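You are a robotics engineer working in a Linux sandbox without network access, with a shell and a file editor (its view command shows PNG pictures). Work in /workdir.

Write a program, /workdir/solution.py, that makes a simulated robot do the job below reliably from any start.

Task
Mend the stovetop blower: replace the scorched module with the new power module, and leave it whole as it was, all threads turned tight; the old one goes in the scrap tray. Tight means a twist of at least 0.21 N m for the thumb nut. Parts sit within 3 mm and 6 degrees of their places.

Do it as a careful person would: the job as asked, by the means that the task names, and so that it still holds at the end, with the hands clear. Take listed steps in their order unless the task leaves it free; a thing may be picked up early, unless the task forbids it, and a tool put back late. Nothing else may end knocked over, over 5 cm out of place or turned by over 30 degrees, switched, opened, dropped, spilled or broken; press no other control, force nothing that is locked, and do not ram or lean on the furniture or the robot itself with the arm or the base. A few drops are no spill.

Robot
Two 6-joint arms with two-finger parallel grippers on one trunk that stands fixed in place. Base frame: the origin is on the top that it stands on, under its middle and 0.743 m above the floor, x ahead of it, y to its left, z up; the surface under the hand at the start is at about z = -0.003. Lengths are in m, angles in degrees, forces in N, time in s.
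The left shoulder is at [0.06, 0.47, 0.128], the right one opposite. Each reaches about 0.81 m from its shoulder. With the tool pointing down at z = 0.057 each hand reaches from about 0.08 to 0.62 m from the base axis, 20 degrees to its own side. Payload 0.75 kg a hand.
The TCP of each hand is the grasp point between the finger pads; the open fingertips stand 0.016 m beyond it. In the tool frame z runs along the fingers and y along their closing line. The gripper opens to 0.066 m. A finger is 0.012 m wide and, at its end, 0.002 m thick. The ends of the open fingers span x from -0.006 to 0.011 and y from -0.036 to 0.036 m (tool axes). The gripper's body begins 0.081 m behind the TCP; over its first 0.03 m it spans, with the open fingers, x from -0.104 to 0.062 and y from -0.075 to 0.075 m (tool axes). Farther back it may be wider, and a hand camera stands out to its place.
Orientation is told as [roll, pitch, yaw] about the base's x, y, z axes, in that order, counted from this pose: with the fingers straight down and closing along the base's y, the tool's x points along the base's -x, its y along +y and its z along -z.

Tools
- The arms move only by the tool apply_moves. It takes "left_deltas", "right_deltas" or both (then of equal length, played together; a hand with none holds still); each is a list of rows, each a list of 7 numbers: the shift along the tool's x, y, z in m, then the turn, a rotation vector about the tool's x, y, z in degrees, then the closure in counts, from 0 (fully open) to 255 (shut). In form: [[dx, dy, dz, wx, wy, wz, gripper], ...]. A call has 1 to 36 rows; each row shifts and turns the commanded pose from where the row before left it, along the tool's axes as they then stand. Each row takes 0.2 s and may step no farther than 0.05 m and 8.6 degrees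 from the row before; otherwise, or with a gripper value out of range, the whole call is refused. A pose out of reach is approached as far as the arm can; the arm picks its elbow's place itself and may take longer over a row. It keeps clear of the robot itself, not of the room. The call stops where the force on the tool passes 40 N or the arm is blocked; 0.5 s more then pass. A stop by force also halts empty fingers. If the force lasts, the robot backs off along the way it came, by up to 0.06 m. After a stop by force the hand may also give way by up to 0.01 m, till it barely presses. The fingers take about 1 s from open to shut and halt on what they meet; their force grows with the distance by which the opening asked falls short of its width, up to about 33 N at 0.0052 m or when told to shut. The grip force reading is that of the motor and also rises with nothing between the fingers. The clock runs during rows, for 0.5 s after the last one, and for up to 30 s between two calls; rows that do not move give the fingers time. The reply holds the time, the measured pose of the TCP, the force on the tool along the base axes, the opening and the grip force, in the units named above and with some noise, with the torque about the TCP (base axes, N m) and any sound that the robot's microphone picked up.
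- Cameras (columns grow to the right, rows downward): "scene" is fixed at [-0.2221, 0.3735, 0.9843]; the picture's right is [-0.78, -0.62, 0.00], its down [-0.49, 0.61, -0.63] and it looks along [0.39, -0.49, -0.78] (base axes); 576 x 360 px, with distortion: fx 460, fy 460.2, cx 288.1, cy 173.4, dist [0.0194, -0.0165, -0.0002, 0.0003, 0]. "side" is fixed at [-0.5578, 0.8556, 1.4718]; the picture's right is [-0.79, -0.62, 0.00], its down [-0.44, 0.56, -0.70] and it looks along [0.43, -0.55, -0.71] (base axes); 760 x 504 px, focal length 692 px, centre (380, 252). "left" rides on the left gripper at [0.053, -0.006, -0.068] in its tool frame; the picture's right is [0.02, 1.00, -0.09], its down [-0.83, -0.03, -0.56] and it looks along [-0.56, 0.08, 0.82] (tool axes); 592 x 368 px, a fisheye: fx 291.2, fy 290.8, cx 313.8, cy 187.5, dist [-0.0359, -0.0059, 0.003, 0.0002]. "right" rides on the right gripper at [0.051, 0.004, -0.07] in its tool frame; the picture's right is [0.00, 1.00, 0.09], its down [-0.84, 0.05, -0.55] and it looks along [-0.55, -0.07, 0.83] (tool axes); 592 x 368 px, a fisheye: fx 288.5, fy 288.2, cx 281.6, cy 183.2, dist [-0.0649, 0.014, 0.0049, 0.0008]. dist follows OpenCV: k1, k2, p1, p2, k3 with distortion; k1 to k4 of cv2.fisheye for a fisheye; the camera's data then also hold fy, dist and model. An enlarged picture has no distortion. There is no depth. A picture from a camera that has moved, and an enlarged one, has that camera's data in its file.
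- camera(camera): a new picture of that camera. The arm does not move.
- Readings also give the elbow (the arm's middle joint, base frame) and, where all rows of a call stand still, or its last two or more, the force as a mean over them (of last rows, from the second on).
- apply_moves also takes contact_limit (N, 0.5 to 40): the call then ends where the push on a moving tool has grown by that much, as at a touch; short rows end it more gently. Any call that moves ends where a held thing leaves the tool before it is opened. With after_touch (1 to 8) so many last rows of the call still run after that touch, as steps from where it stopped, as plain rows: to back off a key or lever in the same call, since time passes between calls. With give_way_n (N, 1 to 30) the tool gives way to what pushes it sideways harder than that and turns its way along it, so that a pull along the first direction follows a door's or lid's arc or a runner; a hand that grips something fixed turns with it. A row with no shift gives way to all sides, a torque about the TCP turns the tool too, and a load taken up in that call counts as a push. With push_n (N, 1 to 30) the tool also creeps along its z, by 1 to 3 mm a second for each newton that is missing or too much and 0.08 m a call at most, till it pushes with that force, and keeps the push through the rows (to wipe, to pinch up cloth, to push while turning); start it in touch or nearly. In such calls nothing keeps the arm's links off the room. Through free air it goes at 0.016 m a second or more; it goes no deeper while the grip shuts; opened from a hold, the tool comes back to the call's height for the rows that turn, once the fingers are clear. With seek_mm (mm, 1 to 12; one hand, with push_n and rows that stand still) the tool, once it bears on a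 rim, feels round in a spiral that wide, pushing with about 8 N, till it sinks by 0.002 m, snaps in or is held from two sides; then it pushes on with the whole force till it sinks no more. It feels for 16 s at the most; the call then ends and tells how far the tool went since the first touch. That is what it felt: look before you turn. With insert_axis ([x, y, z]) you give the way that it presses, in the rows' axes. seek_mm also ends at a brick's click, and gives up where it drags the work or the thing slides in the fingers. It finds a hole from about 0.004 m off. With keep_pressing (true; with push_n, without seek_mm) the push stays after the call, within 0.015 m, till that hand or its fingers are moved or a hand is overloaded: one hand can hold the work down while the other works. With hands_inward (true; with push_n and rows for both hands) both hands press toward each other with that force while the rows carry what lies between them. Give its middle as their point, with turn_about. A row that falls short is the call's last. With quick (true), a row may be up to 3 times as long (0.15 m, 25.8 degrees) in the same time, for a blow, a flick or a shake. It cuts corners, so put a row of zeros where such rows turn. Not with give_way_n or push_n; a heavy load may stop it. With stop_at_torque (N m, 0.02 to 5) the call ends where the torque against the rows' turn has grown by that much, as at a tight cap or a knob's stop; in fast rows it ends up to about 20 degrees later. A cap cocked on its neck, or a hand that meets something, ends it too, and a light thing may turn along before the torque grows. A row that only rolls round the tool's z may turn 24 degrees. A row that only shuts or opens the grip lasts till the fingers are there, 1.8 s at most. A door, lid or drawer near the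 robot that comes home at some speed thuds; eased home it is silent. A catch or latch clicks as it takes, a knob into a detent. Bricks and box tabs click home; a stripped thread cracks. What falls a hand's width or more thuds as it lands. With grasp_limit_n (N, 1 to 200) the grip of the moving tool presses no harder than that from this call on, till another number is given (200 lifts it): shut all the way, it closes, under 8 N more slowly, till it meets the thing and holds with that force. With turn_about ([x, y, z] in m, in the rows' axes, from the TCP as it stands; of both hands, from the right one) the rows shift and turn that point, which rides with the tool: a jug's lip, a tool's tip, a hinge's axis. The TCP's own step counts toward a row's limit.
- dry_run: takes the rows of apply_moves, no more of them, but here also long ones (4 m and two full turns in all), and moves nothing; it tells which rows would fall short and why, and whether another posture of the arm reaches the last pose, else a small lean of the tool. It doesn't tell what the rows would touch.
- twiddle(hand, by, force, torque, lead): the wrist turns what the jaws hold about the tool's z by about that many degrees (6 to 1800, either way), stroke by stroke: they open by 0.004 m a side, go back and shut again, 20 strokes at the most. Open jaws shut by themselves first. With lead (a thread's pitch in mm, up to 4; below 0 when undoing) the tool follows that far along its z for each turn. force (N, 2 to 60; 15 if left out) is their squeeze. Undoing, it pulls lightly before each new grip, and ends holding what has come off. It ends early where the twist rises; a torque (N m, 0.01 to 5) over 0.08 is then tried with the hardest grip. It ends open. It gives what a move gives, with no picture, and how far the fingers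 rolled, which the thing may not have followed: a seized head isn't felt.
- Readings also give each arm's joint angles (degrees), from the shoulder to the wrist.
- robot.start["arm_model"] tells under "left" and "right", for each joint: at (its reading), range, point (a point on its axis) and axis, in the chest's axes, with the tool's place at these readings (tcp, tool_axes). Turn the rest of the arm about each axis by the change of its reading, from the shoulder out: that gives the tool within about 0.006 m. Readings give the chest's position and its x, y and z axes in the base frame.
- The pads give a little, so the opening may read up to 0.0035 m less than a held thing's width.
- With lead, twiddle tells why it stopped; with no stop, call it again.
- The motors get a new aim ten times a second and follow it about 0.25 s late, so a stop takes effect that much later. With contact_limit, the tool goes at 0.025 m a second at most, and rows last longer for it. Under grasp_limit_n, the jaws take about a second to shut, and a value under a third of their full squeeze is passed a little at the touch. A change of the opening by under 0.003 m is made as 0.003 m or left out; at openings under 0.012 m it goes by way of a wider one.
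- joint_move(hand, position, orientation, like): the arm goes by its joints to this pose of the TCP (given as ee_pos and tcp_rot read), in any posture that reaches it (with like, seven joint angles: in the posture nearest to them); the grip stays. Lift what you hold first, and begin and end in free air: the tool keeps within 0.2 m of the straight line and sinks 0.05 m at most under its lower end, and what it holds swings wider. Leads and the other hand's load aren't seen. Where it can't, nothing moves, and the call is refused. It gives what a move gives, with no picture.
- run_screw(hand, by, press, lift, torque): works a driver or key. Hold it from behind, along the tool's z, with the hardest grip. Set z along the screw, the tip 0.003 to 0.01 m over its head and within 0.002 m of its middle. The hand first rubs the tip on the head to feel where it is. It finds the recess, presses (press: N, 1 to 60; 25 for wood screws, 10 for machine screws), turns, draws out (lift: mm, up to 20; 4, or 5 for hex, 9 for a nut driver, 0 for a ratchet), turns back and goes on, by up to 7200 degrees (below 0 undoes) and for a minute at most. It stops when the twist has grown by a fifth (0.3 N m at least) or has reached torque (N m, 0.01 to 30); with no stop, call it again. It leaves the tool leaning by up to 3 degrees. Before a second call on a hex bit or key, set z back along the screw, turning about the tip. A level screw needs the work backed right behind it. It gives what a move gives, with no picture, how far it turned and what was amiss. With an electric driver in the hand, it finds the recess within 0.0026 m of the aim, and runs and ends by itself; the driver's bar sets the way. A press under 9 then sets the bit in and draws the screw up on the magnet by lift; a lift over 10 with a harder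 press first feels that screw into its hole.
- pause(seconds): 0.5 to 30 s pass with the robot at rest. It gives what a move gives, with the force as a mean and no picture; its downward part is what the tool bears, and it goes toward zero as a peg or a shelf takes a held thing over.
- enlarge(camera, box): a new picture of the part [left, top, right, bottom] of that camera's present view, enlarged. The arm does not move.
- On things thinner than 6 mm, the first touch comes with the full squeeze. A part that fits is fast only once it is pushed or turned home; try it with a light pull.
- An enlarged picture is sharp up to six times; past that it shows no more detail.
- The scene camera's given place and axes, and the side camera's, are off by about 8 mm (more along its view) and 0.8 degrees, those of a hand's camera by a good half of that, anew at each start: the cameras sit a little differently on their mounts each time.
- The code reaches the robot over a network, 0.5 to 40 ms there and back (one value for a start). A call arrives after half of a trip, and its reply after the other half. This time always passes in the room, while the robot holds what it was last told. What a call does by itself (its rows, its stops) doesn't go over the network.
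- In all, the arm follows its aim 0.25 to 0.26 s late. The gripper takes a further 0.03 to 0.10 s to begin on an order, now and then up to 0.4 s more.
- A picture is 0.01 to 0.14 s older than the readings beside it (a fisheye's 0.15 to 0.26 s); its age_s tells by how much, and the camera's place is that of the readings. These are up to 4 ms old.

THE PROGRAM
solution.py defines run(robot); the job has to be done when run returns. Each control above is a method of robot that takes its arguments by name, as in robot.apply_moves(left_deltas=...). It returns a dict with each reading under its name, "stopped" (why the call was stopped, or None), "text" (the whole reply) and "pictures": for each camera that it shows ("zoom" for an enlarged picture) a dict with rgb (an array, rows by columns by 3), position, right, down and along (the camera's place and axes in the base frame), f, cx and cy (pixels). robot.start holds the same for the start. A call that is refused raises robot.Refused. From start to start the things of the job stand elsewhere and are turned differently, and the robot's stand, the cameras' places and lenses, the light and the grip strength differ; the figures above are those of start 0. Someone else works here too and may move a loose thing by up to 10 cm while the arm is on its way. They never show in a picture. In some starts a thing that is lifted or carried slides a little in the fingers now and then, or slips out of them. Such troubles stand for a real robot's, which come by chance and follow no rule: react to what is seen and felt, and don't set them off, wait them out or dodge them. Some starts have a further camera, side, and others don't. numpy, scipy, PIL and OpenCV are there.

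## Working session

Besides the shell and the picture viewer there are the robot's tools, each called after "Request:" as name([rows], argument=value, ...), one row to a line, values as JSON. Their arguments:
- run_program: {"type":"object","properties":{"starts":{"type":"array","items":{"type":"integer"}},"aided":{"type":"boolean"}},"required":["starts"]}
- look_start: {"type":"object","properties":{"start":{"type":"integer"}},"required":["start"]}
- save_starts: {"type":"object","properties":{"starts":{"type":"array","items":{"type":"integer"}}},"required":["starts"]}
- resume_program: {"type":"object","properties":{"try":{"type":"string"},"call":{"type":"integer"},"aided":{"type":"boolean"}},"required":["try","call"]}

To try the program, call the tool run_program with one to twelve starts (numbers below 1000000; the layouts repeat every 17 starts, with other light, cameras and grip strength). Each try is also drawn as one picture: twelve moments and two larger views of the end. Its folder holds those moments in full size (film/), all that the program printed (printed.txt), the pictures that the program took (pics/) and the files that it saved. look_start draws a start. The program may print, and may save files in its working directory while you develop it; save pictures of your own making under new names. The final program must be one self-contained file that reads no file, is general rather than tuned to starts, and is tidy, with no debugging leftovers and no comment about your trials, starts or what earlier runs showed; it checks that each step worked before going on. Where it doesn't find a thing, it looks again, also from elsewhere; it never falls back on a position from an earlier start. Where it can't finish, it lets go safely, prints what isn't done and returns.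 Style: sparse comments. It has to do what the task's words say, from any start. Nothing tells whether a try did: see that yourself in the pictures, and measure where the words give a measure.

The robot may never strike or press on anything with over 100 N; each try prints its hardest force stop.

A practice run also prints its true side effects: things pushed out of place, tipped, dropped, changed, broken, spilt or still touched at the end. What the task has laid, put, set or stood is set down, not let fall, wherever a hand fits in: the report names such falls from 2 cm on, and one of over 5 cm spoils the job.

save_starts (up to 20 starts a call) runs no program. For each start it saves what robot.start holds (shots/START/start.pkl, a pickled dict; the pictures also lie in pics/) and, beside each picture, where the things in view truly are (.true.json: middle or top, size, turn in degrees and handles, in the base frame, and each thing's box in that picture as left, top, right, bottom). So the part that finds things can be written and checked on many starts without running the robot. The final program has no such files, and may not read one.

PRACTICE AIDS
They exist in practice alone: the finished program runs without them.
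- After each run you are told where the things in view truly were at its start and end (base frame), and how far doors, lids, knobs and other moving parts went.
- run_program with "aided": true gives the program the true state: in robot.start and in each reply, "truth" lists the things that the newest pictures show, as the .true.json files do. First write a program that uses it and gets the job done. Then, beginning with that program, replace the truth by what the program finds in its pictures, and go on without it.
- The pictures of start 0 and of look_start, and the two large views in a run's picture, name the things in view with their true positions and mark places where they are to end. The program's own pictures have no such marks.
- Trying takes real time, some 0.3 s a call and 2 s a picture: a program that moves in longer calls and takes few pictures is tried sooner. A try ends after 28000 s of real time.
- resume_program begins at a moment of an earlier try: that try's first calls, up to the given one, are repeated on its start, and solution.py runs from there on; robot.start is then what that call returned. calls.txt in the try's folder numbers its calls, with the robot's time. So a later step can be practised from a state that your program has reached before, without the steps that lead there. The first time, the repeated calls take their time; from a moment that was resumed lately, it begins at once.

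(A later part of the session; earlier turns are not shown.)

View /workdir/pics/m.png

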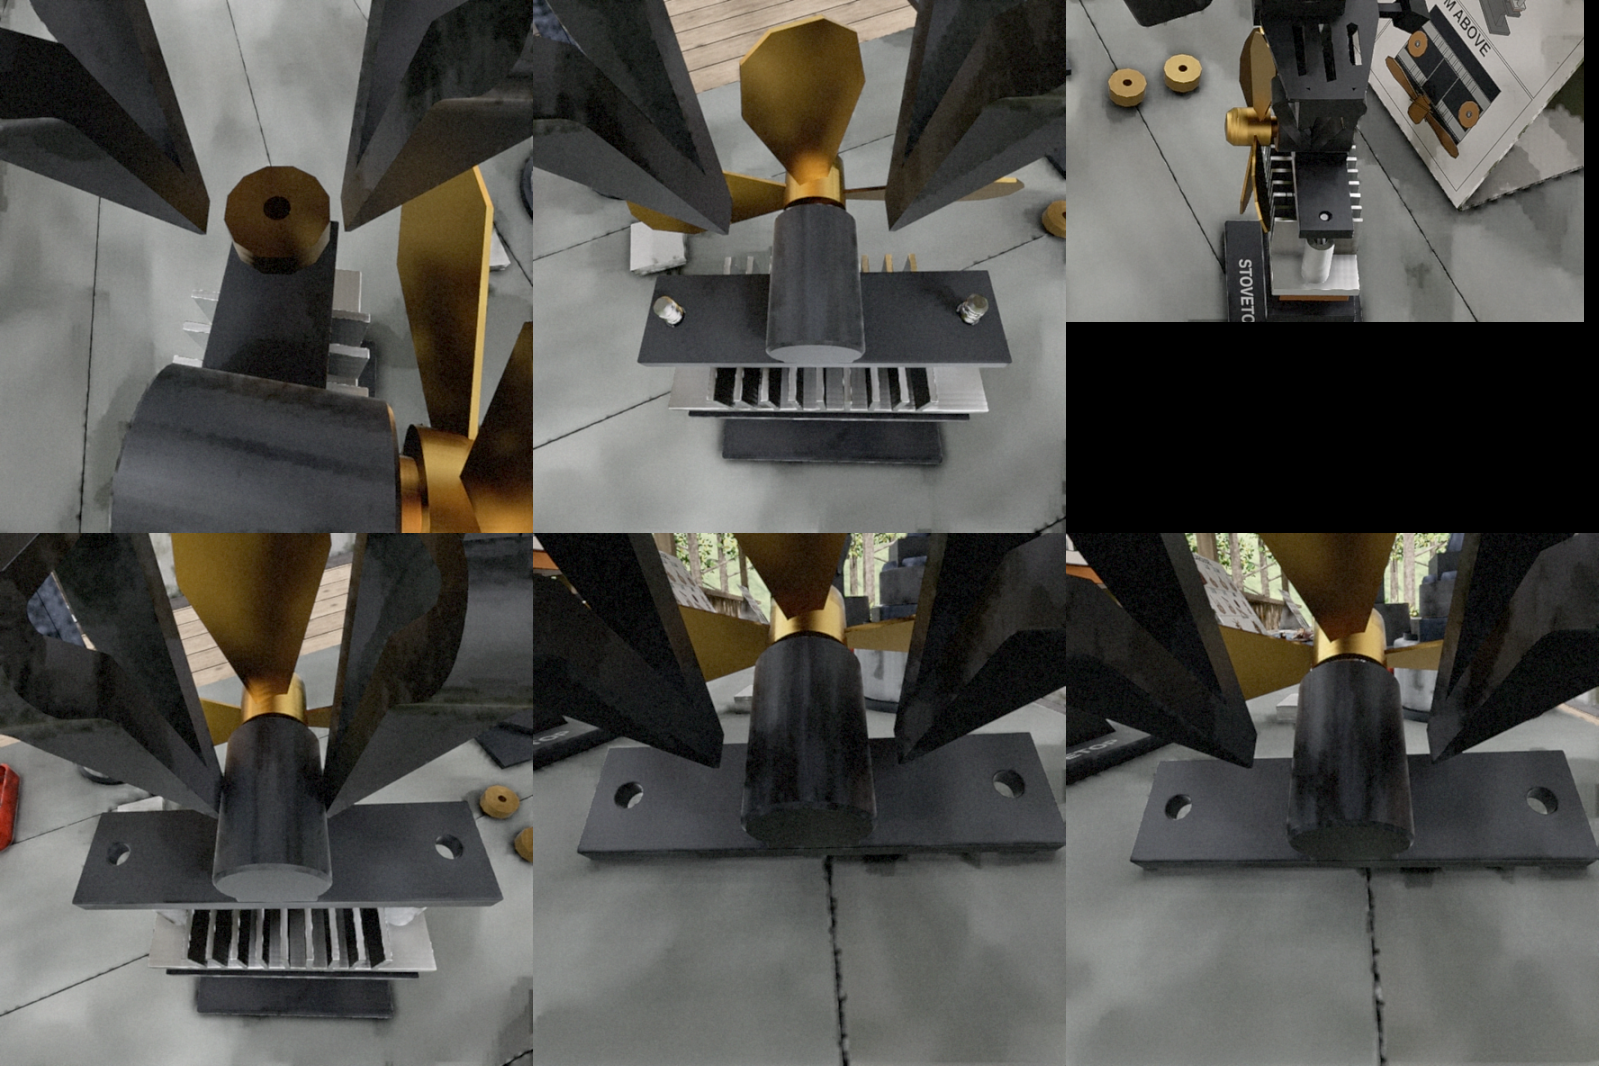

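```bash
cd /workdir && ls . dev runs && cat dev/geo.py dev/kin.py dev/exp.py
```

```text
.:
dev
mont.py
pics
runs
shots
show_truth.py
solution.py
start0

dev:
__pycache__
base0.py
errfit.py
exp.py
geo.py
kin.py
last.py
nut0.py
plot.py
sfm.py
t.py

runs:
002_start8
003_start8
004_start0
005_start3
006_start3
007_start3
008_start3
009_start3
010_start3
011_start3
012_start3
013_start3
014_start3
015_start3
016_start3
import numpy as np, cv2, pickle
from scipy.spatial.transform import Rotation as Rot
from PIL import Image
np.set_printoptions(suppress=True,linewidth=200)
def mat(w): return Rot.from_rotvec(w).as_matrix()
def rv(R): return Rot.from_matrix(R).as_rotvec()
def rz(d): return mat([0,0,np.radians(d)])
def camR(p):
    u,_,v=np.linalg.svd(np.column_stack([p['right'],p['down'],p['along']]));return u@v
def proj_c(p,c):
    if p.get('model')=='fisheye':
        r=np.hypot(c[...,0],c[...,1])+1e-12;t=np.arctan2(r,c[...,2]);k=p['dist']
        g=t*(1+k[0]*t**2+k[1]*t**4+k[2]*t**6+k[3]*t**8)/r
        x,y=c[...,0]*g,c[...,1]*g
    else:
        x,y=c[...,0]/c[...,2],c[...,1]/c[...,2]
        if 'dist' in p:
            k=p['dist'];r2=x*x+y*y;g=1+k[0]*r2+k[1]*r2*r2+k[4]*r2**3
            x,y=x*g+2*k[2]*x*y+k[3]*(r2+2*x*x),y*g+k[2]*(r2+2*y*y)+2*k[3]*x*y
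    return np.stack([p['cx']+p['f']*x,p['cy']+p.get('fy',p['f'])*y],-1)
def ray_c(p,uv):
    uv=np.asarray(uv,float)
    x=(uv[...,0]-p['cx'])/p['f'];y=(uv[...,1]-p['cy'])/p.get('fy',p['f'])
    if p.get('model')=='fisheye':
        r=np.hypot(x,y)+1e-12;t=r.copy();k=p['dist']
        for _ in range(12): t=r/(1+k[0]*t**2+k[1]*t**4+k[2]*t**6+k[3]*t**8)
        return np.stack([np.sin(t)*x/r,np.sin(t)*y/r,np.cos(t)],-1)
    d=np.stack([x,y,np.ones_like(x)],-1);return d/np.linalg.norm(d,axis=-1,keepdims=True)
def proj(p,X,pos=None,R=None):
    return proj_c(p,(np.asarray(X)-(p['position'] if pos is None else pos))@(camR(p) if R is None else R))
def box(x0,x1,y0,y1,z0,z1):
    r=[(x0,y0),(x1,y0),(x1,y1),(x0,y1)];E=[]
    for i in range(4):
        a,b=r[i],r[(i+1)%4]
        E+=[((*a,z0),(*b,z0)),((*a,z1),(*b,z1)),((*a,z0),(*a,z1))]
    return E
def ring(x,y,z,r,n=24):
    t=np.linspace(0,2*np.pi,n+1);P=[(x+r*np.cos(a),y+r*np.sin(a),z) for a in t];return list(zip(P[:-1],P[1:]))
def draw(im,p,E,col,pos=None,R=None,k=1):
    for a,b in E:
        u=(proj(p,np.linspace(a,b,6),pos,R)+0.5)*k-0.5
        if np.abs(u).max()<1e4: cv2.polylines(im,[(u*16).round().astype(np.int32)],False,col,1,cv2.LINE_AA,4)
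def gam(a,g=0.7): return (255*(a/255.)**g).astype('uint8')
def tile(ims,cols,out='pics/m.png'):
    h=max(i.shape[0] for i in ims);w=max(i.shape[1] for i in ims);rows=(len(ims)+cols-1)//cols
    m=np.zeros((h*rows,w*min(cols,len(ims)),3),'uint8')
    for k,i in enumerate(ims): m[h*(k//cols):h*(k//cols)+i.shape[0],w*(k%cols):w*(k%cols)+i.shape[1]]=i if i.ndim==3 else i[...,None]
    Image.fromarray(m).save(out)
UPPER=np.array([0.05955,0,0.3]);FORE=0.3;HAND=0.1997
SIGN={'left':np.array([-1,1,1,-1,1,-1.]),'right':np.ones(6)}
SH={'left':np.array([0.06,0.47,0.1281]),'right':np.array([0.06,-0.47,0.1281])}
LO=np.radians([-175,-104,2,-175,-105,-175]);HI=np.radians([175,70,178,175,126,175])
def Rz(a): c,s=np.cos(a),np.sin(a);return np.array([[c,-s,0],[s,c,0],[0,0,1.]])
def Ry(a): c,s=np.cos(a),np.sin(a);return np.array([[c,0,s],[0,1.,0],[-s,0,c]])
def fk(side,q):
    A=Rz(q[0])@Ry(q[1]);B=A@Ry(q[2]);R=B@Rz(q[3])@Ry(q[4])@Rz(q[5])
    return SH[side]+A@UPPER+B[:,2]*FORE+R[:,2]*HAND,R
def ik(side,p,R):
    w=p-R[:,2]*HAND-SH[side];r=np.hypot(w[0],w[1]);a=np.linalg.norm(UPPER);off=np.arctan2(UPPER[0],UPPER[2])
    c=(w@w-a*a-FORE**2)/(2*a*FORE)
    if abs(c)>1: return None
    e=np.arccos(c);q0=np.arctan2(w[1],w[0]);q1=np.arctan2(r,w[2])-np.arctan2(FORE*np.sin(e),a+FORE*c)-off;q2=e+off
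    M=(Rz(q0)@Ry(q1+q2)).T@R
    return np.array([q0,q1,q2,np.arctan2(M[1,2],M[0,2]),np.arccos(np.clip(M[2,2],-1,1)),np.arctan2(M[2,1],-M[2,0])])
def ok(q,m=0.05): return q is not None and (q>LO+m).all() and (q<HI-m).all() and q[2]>0.4 and q[4]>0.2
import numpy as np, pickle, cv2, os, sys
sys.path.insert(0,'/workdir/dev')
from geo import *
from scipy.optimize import least_squares
exec(open('/workdir/dev/kin.py').read());exec(open('/workdir/dev/nut0.py').read())
DOWN=np.diag([-1.,1.,-1.])
def rot_of(rpy): return Rot.from_euler('xyz',rpy,degrees=True).as_matrix()@DOWN
def rpy_of(R): return Rot.from_matrix(R@DOWN).as_euler('xyz',degrees=True)
SIG=np.r_[[0.012]*3,np.radians([0.3,0.3]),np.radians([2.5,1,1,1.5,1.5,3]),[0.005]*3,np.radians([0.4]*3)]
class Arm:
    def __init__(s,robot,side,ck=None):
        s.robot=robot;s.side=side;s.x=np.zeros(17);s.grip=0;s.log=[];s.pics=[];s.n=0
        s.lag=np.radians([[-.1,0,0,-.1,-.25,-.1],[.1,1.5,.7,.1,.25,.1]])
        s.take(robot.start,0);s.cp,s.cR=fk(side,s.q)
        if ck: s.__dict__.update(pickle.load(open(ck,'rb')))
    def save(s,name=None):
        pickle.dump({k:getattr(s,k) for k in('x','grip','cp','cR','lag','n')},open(f'ck{s.n}.pkl','wb'));print('checkpoint',s.n)
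        pickle.dump(s.log,open('log.pkl','wb'));pickle.dump(s.pics,open('pics.pkl','wb'))
    def take(s,r,c=1):
        s.r=r;k=s.side;s.n+=c
        s.q=ik(k,np.array(r[k+'_ee_pos']),rot_of(r[k+'_tcp_rot']));s.F=np.array(r[k+'_force']);s.gap=r[k+'_finger_gap'];return r
    def true(s,q=None,x=None):
        x=s.x if x is None else x;p,R=fk(s.side,(s.q if q is None else q)+x[5:11]);B=mat([x[3],x[4],0])
        return SH[s.side]+x[:3]+B@(p-SH[s.side]),B@R
    def inv(s,p,R):
        x=s.x;B=mat([x[3],x[4],0]);q=ik(s.side,SH[s.side]+B.T@(np.array(p)-SH[s.side]-x[:3]),B.T@R)
        return None if q is None else q-x[5:11]
    def jm(s,q):
        p,R=fk(s.side,q);l=np.degrees(q*SIGN[s.side]);p=p.round(4);o=rpy_of(R).round(1)
        s.take(s.robot.joint_move(hand=s.side,position=p.tolist(),orientation=o.tolist(),like=[l[0],l[1],0,*l[2:]]));s.cp=p;s.cR=rot_of(o)
    def row(s,q):
        p,R=fk(s.side,q);d=(s.cR.T@(p-s.cp)).round(4);w=np.degrees(rv(s.cR.T@R)).round(1)
        s.cp=s.cp+s.cR@d;s.cR=s.cR@mat(np.radians(w));return [*map(float,d),*map(float,w),s.grip]
    def play(s,rows,**kw):
        for i in range(0,len(rows),36):
            q=s.q;r=s.take(s.robot.apply_moves(**{s.side+'_deltas':rows[i:i+36]},**kw))
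            s.log.append((q,s.q,ik(s.side,s.cp,s.cR),s.F));s.note(r)
            if r['stopped']:break
        return r
    def note(s,r):
        ex=[l for l in r['text'].split('\n') if not l.startswith(('clock','left_','right_','chest','left joints','right joints'))]
        if ex or r['stopped']: print('   !',s.n,r['stopped'],ex)
    def go(s,p,R=None,step=0.02,**kw):
        p0,R0=s.true();R=R0 if R is None else R;p=np.array(p);w=rv(R0.T@R);n=int(max(2,np.ceil(np.linalg.norm(p-p0)/step),np.ceil(np.linalg.norm(w)/0.1)))
        rows=[];last=s.q;c=ik(s.side,s.cp,s.cR)
        for t in np.arange(1,n+1)/n:
            q=s.inv(p0+t*(p-p0),R0@mat(w*t));mv=abs(q-last)>0.002
            c=np.where(mv,q-np.where(q>last,s.lag[0],s.lag[1]),c);last=np.where(mv,q,last);rows.append(s.row(c))
        q0=s.q;r=s.play(rows+[s.row(c)],**kw)
        if not r['stopped']:
            for k,m in enumerate((q-q0>0.002,q-q0<-0.002)): s.lag[k]+=0.5*m*np.clip(s.q-c-s.lag[k],-0.01,0.01)
        return r
    def settle(s,p,R,tol=0.0006,n=6,step=0.02):
        for i in range(n):
            s.go(p,R,step);e=s.true()[0]-p
            if np.linalg.norm(e*[1,1,0.5])<tol:break
        print('settle',s.n,i+1,(e*1000).round(1),np.degrees(rv(s.true()[1]@R.T)).round(1),'F',s.F)
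    def jaws(s,gap,force=200):
        s.grip=int(np.clip(round(255*(1-gap/0.066)),0,255));s.play([[0]*6+[s.grip]]*3,grasp_limit_n=force);print('jaws',s.grip,s.gap,s.r[s.side+'_gripper_force'])
    def snap(s,box=(150,30,440,250),tag='',cam=None):
        r=s.robot.enlarge(camera=cam or s.side,box=list(box));s.n+=1;p=dict(r['pictures']['zoom']);p['q']=s.q;p['tag']=tag;p['x']=s.x.copy();p['gap']=s.gap;p['truth']=r.get('truth');p['cam']=cam or s.side
        if not cam:
            tp,R=fk(s.side,s.q);p['pc']=R.T@(p['position']-tp);p['Rc']=R.T@camR(p);p['pose']=s.cam(p)
        s.pics.append(p);return p
    def far(s,X,r=0.12,cam='scene'):
        p=pickle.load(open(f'/workdir/shots/{START}/start.pkl','rb'))['pictures'][cam];u=proj(p,X);k=r*p['f']/np.linalg.norm(X-p['position']);h,w=p['rgb'].shape[:2]
        q=s.snap([int(max(0,u[0]-k)),int(max(0,u[1]-k)),int(min(w,u[0]+k)),int(min(h,u[1]+k))],cam=cam)
        print(' | '.join(f"{t['name'][:4]} {' '.join(str(round(v*1000)) for v in t['centre'])} y{t['yaw']:.0f} t{t['tilt']}"+(f" h{t['foot_top_z'][1]-t['foot_top_z'][0]:.3f}" if t['name']=='propeller' else '') for t in q['truth'] if t['name'] not in('scrap','scrap tray','leaflet')))
    def cam(s,pic,x=None):
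        x=s.x if x is None else x;p,R=s.true(pic['q'],x);return p+R@(pic['pc']+x[11:14]),R@mat(x[14:17])@pic['Rc']
START=int(os.getcwd().split('start')[-1].split('_')[0]) if 'start' in os.getcwd() else 0
def see(a,c):
    p=a.snap();f=nuts(p,*a.cam(p),c,0.03);print('seen',f[0][0],f[0][1]);return f[0][1]
def gp(n,R,dz): return np.array(n)-R[:,0]*0.0026+[0,0,dz]
def spin(a,degs):
    c0=ik(a.side,a.cp,a.cR);tip=lambda q:(lambda p,R:p+R@[0.0026,0,0.015])(*fk(a.side,q))[:2];t0=tip(c0);rows=[]
    for d in degs:
        c=c0.copy();c[5]+=np.radians(d)
        for _ in range(2):
            J=np.array([(tip(c+1e-4*np.eye(6)[j])-tip(c))/1e-4 for j in(0,4)]).T;c[[0,4]]+=np.linalg.solve(J,t0-tip(c))
        rows.append(a.row(c))
    return rows
def gr(a,g,n=1): a.grip=g;return [[0]*6+[g]]*n
```

```bash
cd /workdir && cat solution.py && cat dev/nut0.py dev/last.py show_truth.py && ls runs/016_start3 && tail -30 runs/016_start3/calls.txt | cut -c1-200
```

```text
exec(open('/workdir/dev/exp.py').read())
def run(robot):
    a=Arm(robot,'left','/workdir/runs/015_start3/ck182.pkl');s=1.072
    R=rot_of([0,0,-100]);n=see(a,[0.235,0.065,0.171]);a.settle(gp(n,R,0.008),R,n=3);a.jaws(0,15);a.go(gp(n,R,0.04),R,0.004);a.snap();a.go(gp(n,R,0.1),R)
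    t=np.array([0.245,0.33,0.0102]);R=rot_of([0,0,-180]);a.jm(a.inv(gp(t,R,0.25),R));a.settle(gp(t,R,0.03),R,n=2);a.go(gp(t,R,0.007),R,0.004);a.jaws(0.04,15);a.go(gp(t,R,0.27),R);a.far(n,0.1);a.save()
    T={t['name']:t for t in a.pics[-1]['truth']};f=T['blower foot'];Rb=rz(f['yaw']);o=np.r_[f['centre'][:2],-0.006];W=lambda *v:o+Rb@np.array(v)*s/1000
    R=rot_of([0,0,f['yaw']-90]);g=W(0,-8,157);a.jm(a.inv(gp(g,R,0.12),R));a.settle(gp(g,R,0.06),R,n=2);a.snap();a.settle(gp(g,R,0.0168),R,n=4);a.snap();a.jaws(0);a.far(g,0.1)
    for dz in (0.01,0.02,0.035):
        a.go(gp(g,R,0.0168+dz),R,0.002);print(a.true()[0]-gp(g,R,0.0168),a.F);a.snap((130,40,460,300));a.far(g,0.1)
    a.go(gp(g,R,0.11),R);a.save()
    Rp=rz(0)@mat([np.radians(-41.2),0,0]);e=np.array([0.07,0.2,-0.006]);g2=e+Rp@(np.array([0,-8,157])-[0,15,136])*s/1000;R=Rp@rot_of([0,0,-90]);tp=g2-R@[0.0026,0,0.0168]
    a.go(tp+[0,0,0.22],R);a.settle(tp+[0,0,0.015],R,n=3);a.far(e,0.12);a.snap();a.save();a.go(tp-[0,0,0.001],R,0.002);print(a.true()[0]-tp,a.F);a.far(e,0.12);a.jaws(0.045);a.far(e,0.12);a.snap();a.go(tp-0.06*R[:,2],R);a.snap();a.far(e,0.12);a.save()
def flat(pic,pos,R,c,half,res):
    g=np.arange(-half,half,res);X=np.stack([*np.meshgrid(c[0]+g,c[1]+g),np.full((len(g),len(g)),c[2])],-1)
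    C=(X-pos)@R;uv=proj_c(pic,C).astype('f4');uv[C[...,2]<0.01]=-9
    return cv2.remap(pic['rgb'],uv[...,0],uv[...,1],cv2.INTER_LINEAR).astype('f4'),X,uv
def orient(im):
    L=np.log(cv2.GaussianBlur(im,(0,0),1.0)+20);gy,gx=np.gradient(L,axis=(0,1))
    a=(gx*gx-gy*gy).sum(-1);b=(2*gx*gy).sum(-1);m=(gx*gx+gy*gy).sum(-1)+0.03**2
    return a/m,b/m
def ringscore(o,r):
    n=int(r+3);y,x=np.mgrid[-n:n+1,-n:n+1];d=np.hypot(x,y)+1e-6;w=np.exp(-(d-r)**2/2);w/=w.sum()
    return cv2.filter2D(o[0],-1,w*(x*x-y*y)/d**2)+cv2.filter2D(o[1],-1,w*2*x*y/d**2)
def ringmean(v,r0,r1):
    n=int(r1+1);y,x=np.mgrid[-n:n+1,-n:n+1];d=np.hypot(x,y);w=((d>=r0)&(d<=r1)).astype('f4')
    return cv2.filter2D(v,-1,w/w.sum())
def nuts(pic,pos,R,c,half=0.11):
    res=0.0005
    im,X,uv=flat(pic,pos,R,c,half,res);o=orient(im);b=cv2.GaussianBlur(im,(0,0),1)
    brass=np.clip(((b[...,0]+b[...,1])/2-b[...,2])/(b.max(-1)+15)*5-0.3,0,1)*(b[...,1]>0.5*b[...,0])
    outer=np.max([ringscore(o,r/res) for r in np.arange(0.0105,0.0156,0.0005)],0)
    inner=np.max([ringscore(o,r/res) for r in (0.0027,0.0032,0.0037)],0)
    sc=np.clip(cv2.dilate(outer,np.ones((3,3))),0,1)*np.clip(inner,0,1)*ringmean(brass.astype('f4'),9,21)**2
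    yy,xx=np.nonzero((sc==cv2.dilate(sc,np.ones((21,21))))&(sc>0.03)&(np.pad(np.ones(np.array(sc.shape)-4),2)>0));k=np.argsort(-sc[yy,xx])[:4]
    out=[]
    for y,x in zip(yy[k],xx[k]):
        w=sc[y-1:y+2,x-1:x+2];w=(w-w.min())[...,None];w=w/w.sum()
        out.append((sc[y,x],(X[y-1:y+2,x-1:x+2]*w).sum((0,1)),(uv[y-1:y+2,x-1:x+2]*w).sum((0,1))))
    return out
from geo import *
import sys,glob
run=sorted(glob.glob('runs/'+sys.argv[1]+'*'))[-1]
P=pickle.load(open(run+'/pics.pkl','rb'))
P=eval('P['+sys.argv[2]+']') if ':' in sys.argv[2] else [P[int(i)] for i in sys.argv[2].split(',')]
k=float(sys.argv[4]) if len(sys.argv)>4 else 1
tile([cv2.resize(gam(p['rgb'])[::-1,::-1] if 'pc' in p else gam(p['rgb']),None,fx=k,fy=k,interpolation=cv2.INTER_AREA) for p in P],int(sys.argv[3]) if len(sys.argv)>3 else 3)
import json,glob,pickle,sys
for s in map(int,sys.argv[1:]):
    th={}
    for f in sorted(glob.glob(f'shots/{s}/pics/*.true.json')):
        for t in json.load(open(f))['things']:
            th[(t['name'],tuple(t.get('centre',t.get('top'))))]=t
    st=pickle.load(open(f'shots/{s}/start.pkl','rb'))
    print('==',s,list(st['pictures']),st['left_ee_pos'],st['right_ee_pos'],st['pictures']['scene']['position'])
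    for k in sorted(th):
        t=th[k]
        if k[0] in('heat sink','motor bracket'):continue
        print('  ',k[0],k[1],t['size'],t['yaw'],t.get('tilt'),t.get('foot_top_z'))
calls.txt
ck197.pkl
ck217.pkl
ck223.pkl
ck231.pkl
film
film.png
log.pkl
pics
pics.pkl
printed.txt
solution.py
202 368.4 s apply_moves
203 369.5 s apply_moves
204 370.6 s apply_moves
205 370.7 s enlarge
206 372.0 s apply_moves
207 372.0 s enlarge
208 373.8 s apply_moves
209 373.8 s enlarge
210 373.8 s enlarge
211 375.7 s apply_moves
212 375.8 s enlarge
213 375.8 s enlarge
214 378.5 s apply_moves
215 378.6 s enlarge
216 378.6 s enlarge
217 379.9 s apply_moves
218 384.7 s apply_moves
219 387.7 s apply_moves
220 388.8 s apply_moves
221 389.9 s apply_moves
222 390.0 s enlarge
223 390.0 s enlarge
224 392.5 s apply_moves
225 392.5 s enlarge
226 393.8 s apply_moves
227 393.8 s enlarge
228 393.9 s enlarge
229 394.7 s apply_moves
230 394.7 s enlarge
231 394.7 s enlarge
```

View /workdir/runs/016_start3/film.png

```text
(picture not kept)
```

```bash
cd /workdir && python show_truth.py 0 1 2 3 4 5 6 7 8 9 10 11 12 13 14 15 16 | grep -v -E "nut|copper|propeller" | cut -c1-170; tail -8 runs/016_start3/printed.txt
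```

```text
== 0 ['scene', 'right', 'left', 'side'] [0.28, 0.2175, 0.3221] [0.3002, -0.47, 0.3261] [-0.2221  0.3735  0.9843]
   blower foot (0.129, 0.068, 0.077) [0.128, 0.086, 0.161] -10.0 0 [-0.003, 0.157]
   leaflet (0.449, 0.2, 0.136) [0.441, 0.202, 0.279] -81.0 0 [-0.003, 0.275]
   power module (0.099, -0.051, 0.003) [0.041, 0.041, 0.012] -172.0 0 [-0.003, 0.009]
   scorched module (0.129, 0.068, 0.083) [0.041, 0.041, 0.012] -10.0 0 [0.077, 0.089]
   scrap (0.069, -0.234, 0.0) [0.116, 0.089] 6.0 None None
== 1 ['scene', 'right', 'left', 'side'] [0.3003, 0.4704, 0.338] [0.3188, -0.3885, 0.3398] [-0.6461  1.046   1.2283]
   blower foot (0.257, -0.101, 0.076) [0.132, 0.09, 0.167] -91.0 0 [-0.008, 0.159]
   leaflet (0.481, 0.306, 0.118) [0.398, 0.182, 0.251] -78.0 0 [-0.008, 0.244]
   power module (0.273, 0.095, -0.001) [0.043, 0.043, 0.013] 111.0 0 [-0.008, 0.005]
   scrap (0.218, -0.299, -0.004) [0.124, 0.087] -89.0 None None
   scrap tray (0.218, -0.299, 0.004) [0.13, 0.093, 0.023] -89.0 0 [-0.008, 0.016]
== 2 ['scene', 'right', 'left', 'side'] [0.3966, 0.4691, 0.2928] [0.3263, -0.4036, 0.298] [0.7412 0.6304 0.6712]
   blower foot (0.135, -0.053, 0.081) [0.134, 0.091, 0.169] -68.0 0 [-0.004, 0.165]
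   leaflet (0.446, 0.212, 0.12) [0.392, 0.18, 0.248] -99.0 0 [-0.004, 0.244]
   power module (0.151, 0.073, 0.002) [0.043, 0.043, 0.013] -180.0 0 [-0.004, 0.009]
   scorched module (0.135, -0.053, 0.087) [0.043, 0.043, 0.013] -68.0 0 [0.08, 0.093]
   scrap (0.136, -0.288, 0.0) [0.119, 0.092] -87.0 None None
   scrap tray (0.136, -0.288, 0.008) [0.125, 0.098, 0.024] -87.0 0 [-0.004, 0.02]
== 3 ['scene', 'right', 'left', 'side'] [0.3193, 0.271, 0.2943] [0.3005, -0.47, 0.3255] [-0.1165 -0.5573  1.0652]
   blower foot (0.248, 0.117, 0.078) [0.133, 0.09, 0.168] -110.0 0 [-0.006, 0.162]
   leaflet (0.466, 0.385, 0.132) [0.437, 0.2, 0.276] -84.0 0 [-0.006, 0.27]
   power module (0.112, 0.013, 0.0) [0.043, 0.043, 0.013] 177.0 0 [-0.006, 0.007]
   scorched module (0.248, 0.117, 0.084) [0.043, 0.043, 0.013] -110.0 0 [0.078, 0.091]
   scrap (0.051, -0.173, -0.002) [0.116, 0.09] -88.0 None None
== 4 ['scene', 'right', 'left', 'side'] [0.3966, 0.4697, 0.2833] [0.3676, -0.3733, 0.2874] [0.0153 0.8411 0.8282]
   blower foot (0.185, -0.064, 0.073) [0.129, 0.087, 0.163] -92.0 0 [-0.008, 0.154]
   leaflet (0.386, 0.395, 0.132) [0.444, 0.203, 0.28] -106.0 0 [-0.008, 0.272]
   power module (-0.004, -0.181, -0.002) [0.042, 0.042, 0.012] -175.0 0 [-0.008, 0.004]
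   scorched module (0.185, -0.064, 0.079) [0.042, 0.042, 0.012] -92.0 0 [0.073, 0.085]
   scrap (0.191, -0.242, -0.004) [0.116, 0.092] -104.0 None None
   scrap tray (0.191, -0.242, 0.004) [0.121, 0.098, 0.025] -104.0 0 [-0.008, 0.017]
== 5 ['scene', 'right', 'left', 'side'] [0.321, 0.46, 0.2873] [0.3002, -0.4702, 0.3257] [-0.4539 -0.4975  0.7716]
   blower foot (0.2, 0.204, 0.074) [0.128, 0.087, 0.162] -121.0 0 [-0.007, 0.155]
   leaflet (0.447, 0.245, 0.127) [0.425, 0.195, 0.268] -97.0 0 [-0.007, 0.261]
   power module (0.098, -0.159, -0.001) [0.041, 0.041, 0.012] -124.0 0 [-0.007, 0.005]
   scrap (0.155, -0.021, -0.003) [0.124, 0.087] -62.0 None None
== 6 ['scene', 'right', 'left', 'side'] [0.2743, 0.0956, 0.277] [0.2643, -0.121, 0.2994] [0.7993 0.1793 0.7548]
   blower foot (0.285, 0.029, 0.07) [0.121, 0.082, 0.153] -86.0 0 [-0.006, 0.147]
   leaflet (0.462, 0.165, 0.121) [0.402, 0.184, 0.254] -95.0 0 [-0.006, 0.248]
   power module (0.08, 0.072, 0.0) [0.039, 0.039, 0.012] 7.0 0 [-0.006, 0.006]
   scorched module (0.285, 0.029, 0.076) [0.039, 0.039, 0.012] -86.0 0 [0.07, 0.082]
   scrap (0.147, -0.274, -0.002) [0.115, 0.091] -79.0 None None
   scrap tray (0.147, -0.274, 0.006) [0.121, 0.096, 0.024] -79.0 0 [-0.006, 0.018]
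== 7 ['scene', 'right', 'left', 'side'] [0.3106, 0.4345, 0.2756] [0.2999, -0.47, 0.3256] [-0.2975 -0.6088  0.779 ]
   blower foot (0.199, 0.185, 0.067) [0.121, 0.082, 0.153] -107.0 0 [-0.009, 0.143]
   leaflet (0.398, 0.236, 0.123) [0.418, 0.191, 0.264] -94.0 0 [-0.009, 0.255]
   power module (0.172, -0.008, -0.003) [0.039, 0.039, 0.012] -82.0 0 [-0.009, 0.003]
   scrap (0.223, -0.11, -0.005) [0.119, 0.089] 130.0 None None
== 8 ['scene', 'right', 'left', 'side'] [0.3287, 0.1341, 0.2773] [0.3101, -0.1714, 0.277] [-0.3007 -0.5057  0.6317]
   blower foot (0.132, 0.002, 0.068) [0.123, 0.083, 0.155] -72.0 0 [-0.01, 0.146]
   leaflet (0.362, 0.297, 0.133) [0.453, 0.208, 0.286] -78.0 0 [-0.01, 0.276]
   power module (0.04, -0.147, -0.004) [0.04, 0.04, 0.012] -155.0 0 [-0.01, 0.002]
   scorched module (0.132, 0.002, 0.074) [0.04, 0.04, 0.012] -72.0 0 [0.068, 0.08]
   scrap (0.22, -0.119, -0.006) [0.118, 0.089] 24.0 None None
   scrap tray (0.22, -0.119, 0.002) [0.123, 0.095, 0.024] 24.0 0 [-0.01, 0.014]
== 9 ['scene', 'right', 'left', 'side'] [0.3968, 0.4696, 0.286] [0.32, -0.2699, 0.2902] [-0.1415 -0.4231  0.9172]
   blower foot (0.136, -0.013, 0.077) [0.129, 0.087, 0.162] -100.0 0 [-0.004, 0.158]
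   leaflet (0.326, 0.369, 0.12) [0.392, 0.18, 0.248] -76.0 0 [-0.004, 0.243]
   power module (0.043, -0.113, 0.002) [0.042, 0.042, 0.012] -159.0 0 [-0.004, 0.008]
   scorched module (0.136, -0.013, 0.083) [0.042, 0.042, 0.012] -100.0 0 [0.077, 0.089]
   scrap (0.222, -0.257, 0.0) [0.119, 0.09] -89.0 None None
   scrap tray (0.222, -0.257, 0.008) [0.125, 0.096, 0.024] -89.0 0 [-0.004, 0.02]
== 10 ['scene', 'right', 'left', 'side'] [0.3119, 0.3774, 0.2759] [0.3001, -0.4701, 0.3258] [-0.1487  0.6476  0.8049]
   blower foot (0.131, 0.097, 0.071) [0.115, 0.078, 0.145] -32.0 0 [-0.001, 0.143]
   leaflet (0.421, 0.205, 0.123) [0.394, 0.181, 0.249] -103.0 0 [-0.001, 0.247]
   power module (0.106, -0.274, 0.004) [0.037, 0.037, 0.011] 159.0 0 [-0.001, 0.01]
   scorched module (0.131, 0.097, 0.076) [0.037, 0.037, 0.011] -32.0 0 [0.071, 0.082]
   scrap (0.254, -0.13, 0.002) [0.119, 0.094] 128.0 None None
== 11 ['scene', 'right', 'left', 'side'] [0.3, 0.47, 0.3136] [0.2638, -0.3857, 0.318] [-0.3926 -0.8361  1.0003]
   blower foot (0.154, -0.141, 0.067) [0.115, 0.078, 0.145] -108.0 0 [-0.006, 0.139]
   leaflet (0.46, 0.161, 0.135) [0.448, 0.205, 0.283] -97.0 0 [-0.006, 0.277]
   power module (0.111, 0.012, 0.0) [0.037, 0.037, 0.011] 51.0 0 [-0.006, 0.005]
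   scorched module (0.154, -0.141, 0.072) [0.037, 0.037, 0.011] -108.0 0 [0.066, 0.077]
   scrap (0.023, -0.307, -0.002) [0.121, 0.087] -163.0 None None
   scrap tray (0.023, -0.307, 0.006) [0.127, 0.093, 0.023] -163.0 0 [-0.006, 0.017]
== 12 ['scene', 'right', 'left', 'side'] [0.3001, 0.4705, 0.3254] [0.2893, -0.3028, 0.3478] [-0.1143  0.7044  0.8581]
   blower foot (0.092, -0.126, 0.072) [0.116, 0.079, 0.147] -137.0 0 [-0.001, 0.146]
   leaflet (0.39, 0.294, 0.133) [0.425, 0.195, 0.269] -91.0 0 [-0.001, 0.267]
   power module (0.207, -0.093, 0.004) [0.038, 0.038, 0.011] -137.0 0 [-0.001, 0.01]
   scorched module (0.092, -0.126, 0.077) [0.038, 0.038, 0.011] -137.0 0 [0.072, 0.083]
   scrap (0.237, -0.335, 0.003) [0.117, 0.093] -92.0 None None
   scrap tray (0.237, -0.335, 0.011) [0.123, 0.099, 0.024] -92.0 0 [-0.001, 0.023]
== 13 ['scene', 'right', 'left', 'side'] [0.3558, 0.3091, 0.2885] [0.2873, -0.0413, 0.2871] [-0.2955 -0.4975  1.2418]
   blower foot (0.171, 0.098, 0.075) [0.129, 0.087, 0.162] -125.0 0 [-0.006, 0.156]
   leaflet (0.339, 0.446, 0.12) [0.398, 0.182, 0.251] -83.0 0 [-0.006, 0.245]
   power module (0.202, -0.031, 0.0) [0.041, 0.041, 0.012] -21.0 0 [-0.006, 0.006]
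   scorched module (0.171, 0.098, 0.081) [0.041, 0.041, 0.012] -125.0 0 [0.075, 0.087]
   scrap (0.204, -0.233, -0.002) [0.12, 0.088] -91.0 None None
   scrap tray (0.204, -0.233, 0.006) [0.125, 0.093, 0.024] -91.0 0 [-0.006, 0.018]
== 14 ['scene', 'right', 'left', 'side'] [0.2916, 0.4312, 0.2762] [0.3, -0.4695, 0.3255] [ 0.8829 -0.2912  0.7196]
   blower foot (0.083, 0.171, 0.07) [0.116, 0.079, 0.147] -122.0 0 [-0.003, 0.144]
   leaflet (0.382, 0.276, 0.14) [0.451, 0.207, 0.285] -96.0 0 [-0.003, 0.282]
   power module (0.204, -0.013, 0.003) [0.037, 0.037, 0.011] -113.0 0 [-0.003, 0.008]
   scorched module (0.083, 0.171, 0.076) [0.037, 0.037, 0.011] -122.0 0 [0.07, 0.081]
   scrap (0.158, -0.248, 0.001) [0.117, 0.091] -89.0 None None
   scrap tray (0.158, -0.248, 0.009) [0.123, 0.096, 0.024] -89.0 0 [-0.003, 0.021]
== 15 ['scene', 'right', 'left', 'side'] [0.2859, 0.0529, 0.2733] [0.2772, -0.2214, 0.3237] [-0.4514  0.9124  0.9195]
   blower foot (0.163, -0.01, 0.07) [0.115, 0.078, 0.145] -66.0 0 [-0.003, 0.142]
   leaflet (0.394, 0.283, 0.129) [0.417, 0.191, 0.263] -91.0 0 [-0.003, 0.26]
   power module (0.177, 0.148, 0.003) [0.037, 0.037, 0.011] 120.0 0 [-0.003, 0.008]
   scrap (0.196, -0.244, 0.001) [0.117, 0.09] -96.0 None None
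   scrap tray (0.196, -0.244, 0.009) [0.123, 0.095, 0.024] -96.0 0 [-0.003, 0.022]
== 16 ['scene', 'right', 'left', 'side'] [0.2744, 0.093, 0.2774] [0.3102, -0.1707, 0.278] [-0.2405 -0.5013  0.8623]
   blower foot (0.161, 0.017, 0.072) [0.116, 0.079, 0.147] -108.0 0 [-0.001, 0.146]
   leaflet (0.446, 0.29, 0.139) [0.443, 0.203, 0.28] -86.0 0 [-0.001, 0.279]
   power module (0.199, 0.189, 0.005) [0.038, 0.038, 0.011] -54.0 0 [-0.001, 0.01]
   scorched module (0.161, 0.017, 0.078) [0.038, 0.038, 0.011] -107.0 0 [0.072, 0.083]
   scrap (0.09, -0.226, 0.003) [0.121, 0.087] -23.0 None None
   scrap tray (0.09, -0.226, 0.011) [0.127, 0.093, 0.023] -23.0 0 [-0.001, 0.022]
checkpoint 223
[ 0.00211455 -0.00160012  0.00138978] [-3.1  1.1 10.2]
blow 251 116 78 y-108 t0 | powe 112 13 0 y177 t0 | copp 251 116 95 y-108 t0 | heat 251 116 120 y-108 t0 | moto 72 189 30 y1 t48 | prop 72 169 56 y1 t48 h0.129 | thum 201 329 2 y9 t0 | thum 244 331 2 y103 t0 | scor 251 116 84 y-108 t0
jaws 81 0.0451 0.0
blow 251 116 78 y-108 t0 | powe 112 13 0 y177 t0 | copp 251 116 95 y-108 t0 | heat 251 116 120 y-108 t0 | moto 72 189 30 y1 t48 | prop 72 169 56 y1 t48 h0.129 | thum 201 329 2 y9 t0 | thum 244 331 2 y103 t0 | scor 251 116 84 y-108 t0
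   ! 229 None ["left hand out of reach, approached as far as the arm can: row 1 (row 1: the arm can't take that pose from this posture; short by 0.009 m and 1.0 degrees)"]
blow 251 116 78 y-108 t0 | powe 112 13 0 y177 t0 | copp 251 116 95 y-108 t0 | heat 251 116 120 y-108 t0 | moto 72 189 30 y1 t48 | prop 72 169 56 y1 t48 h0.129 | thum 201 329 2 y9 t0 | thum 244 331 2 y103 t0 | scor 251 116 84 y-108 t0
checkpoint 231
```

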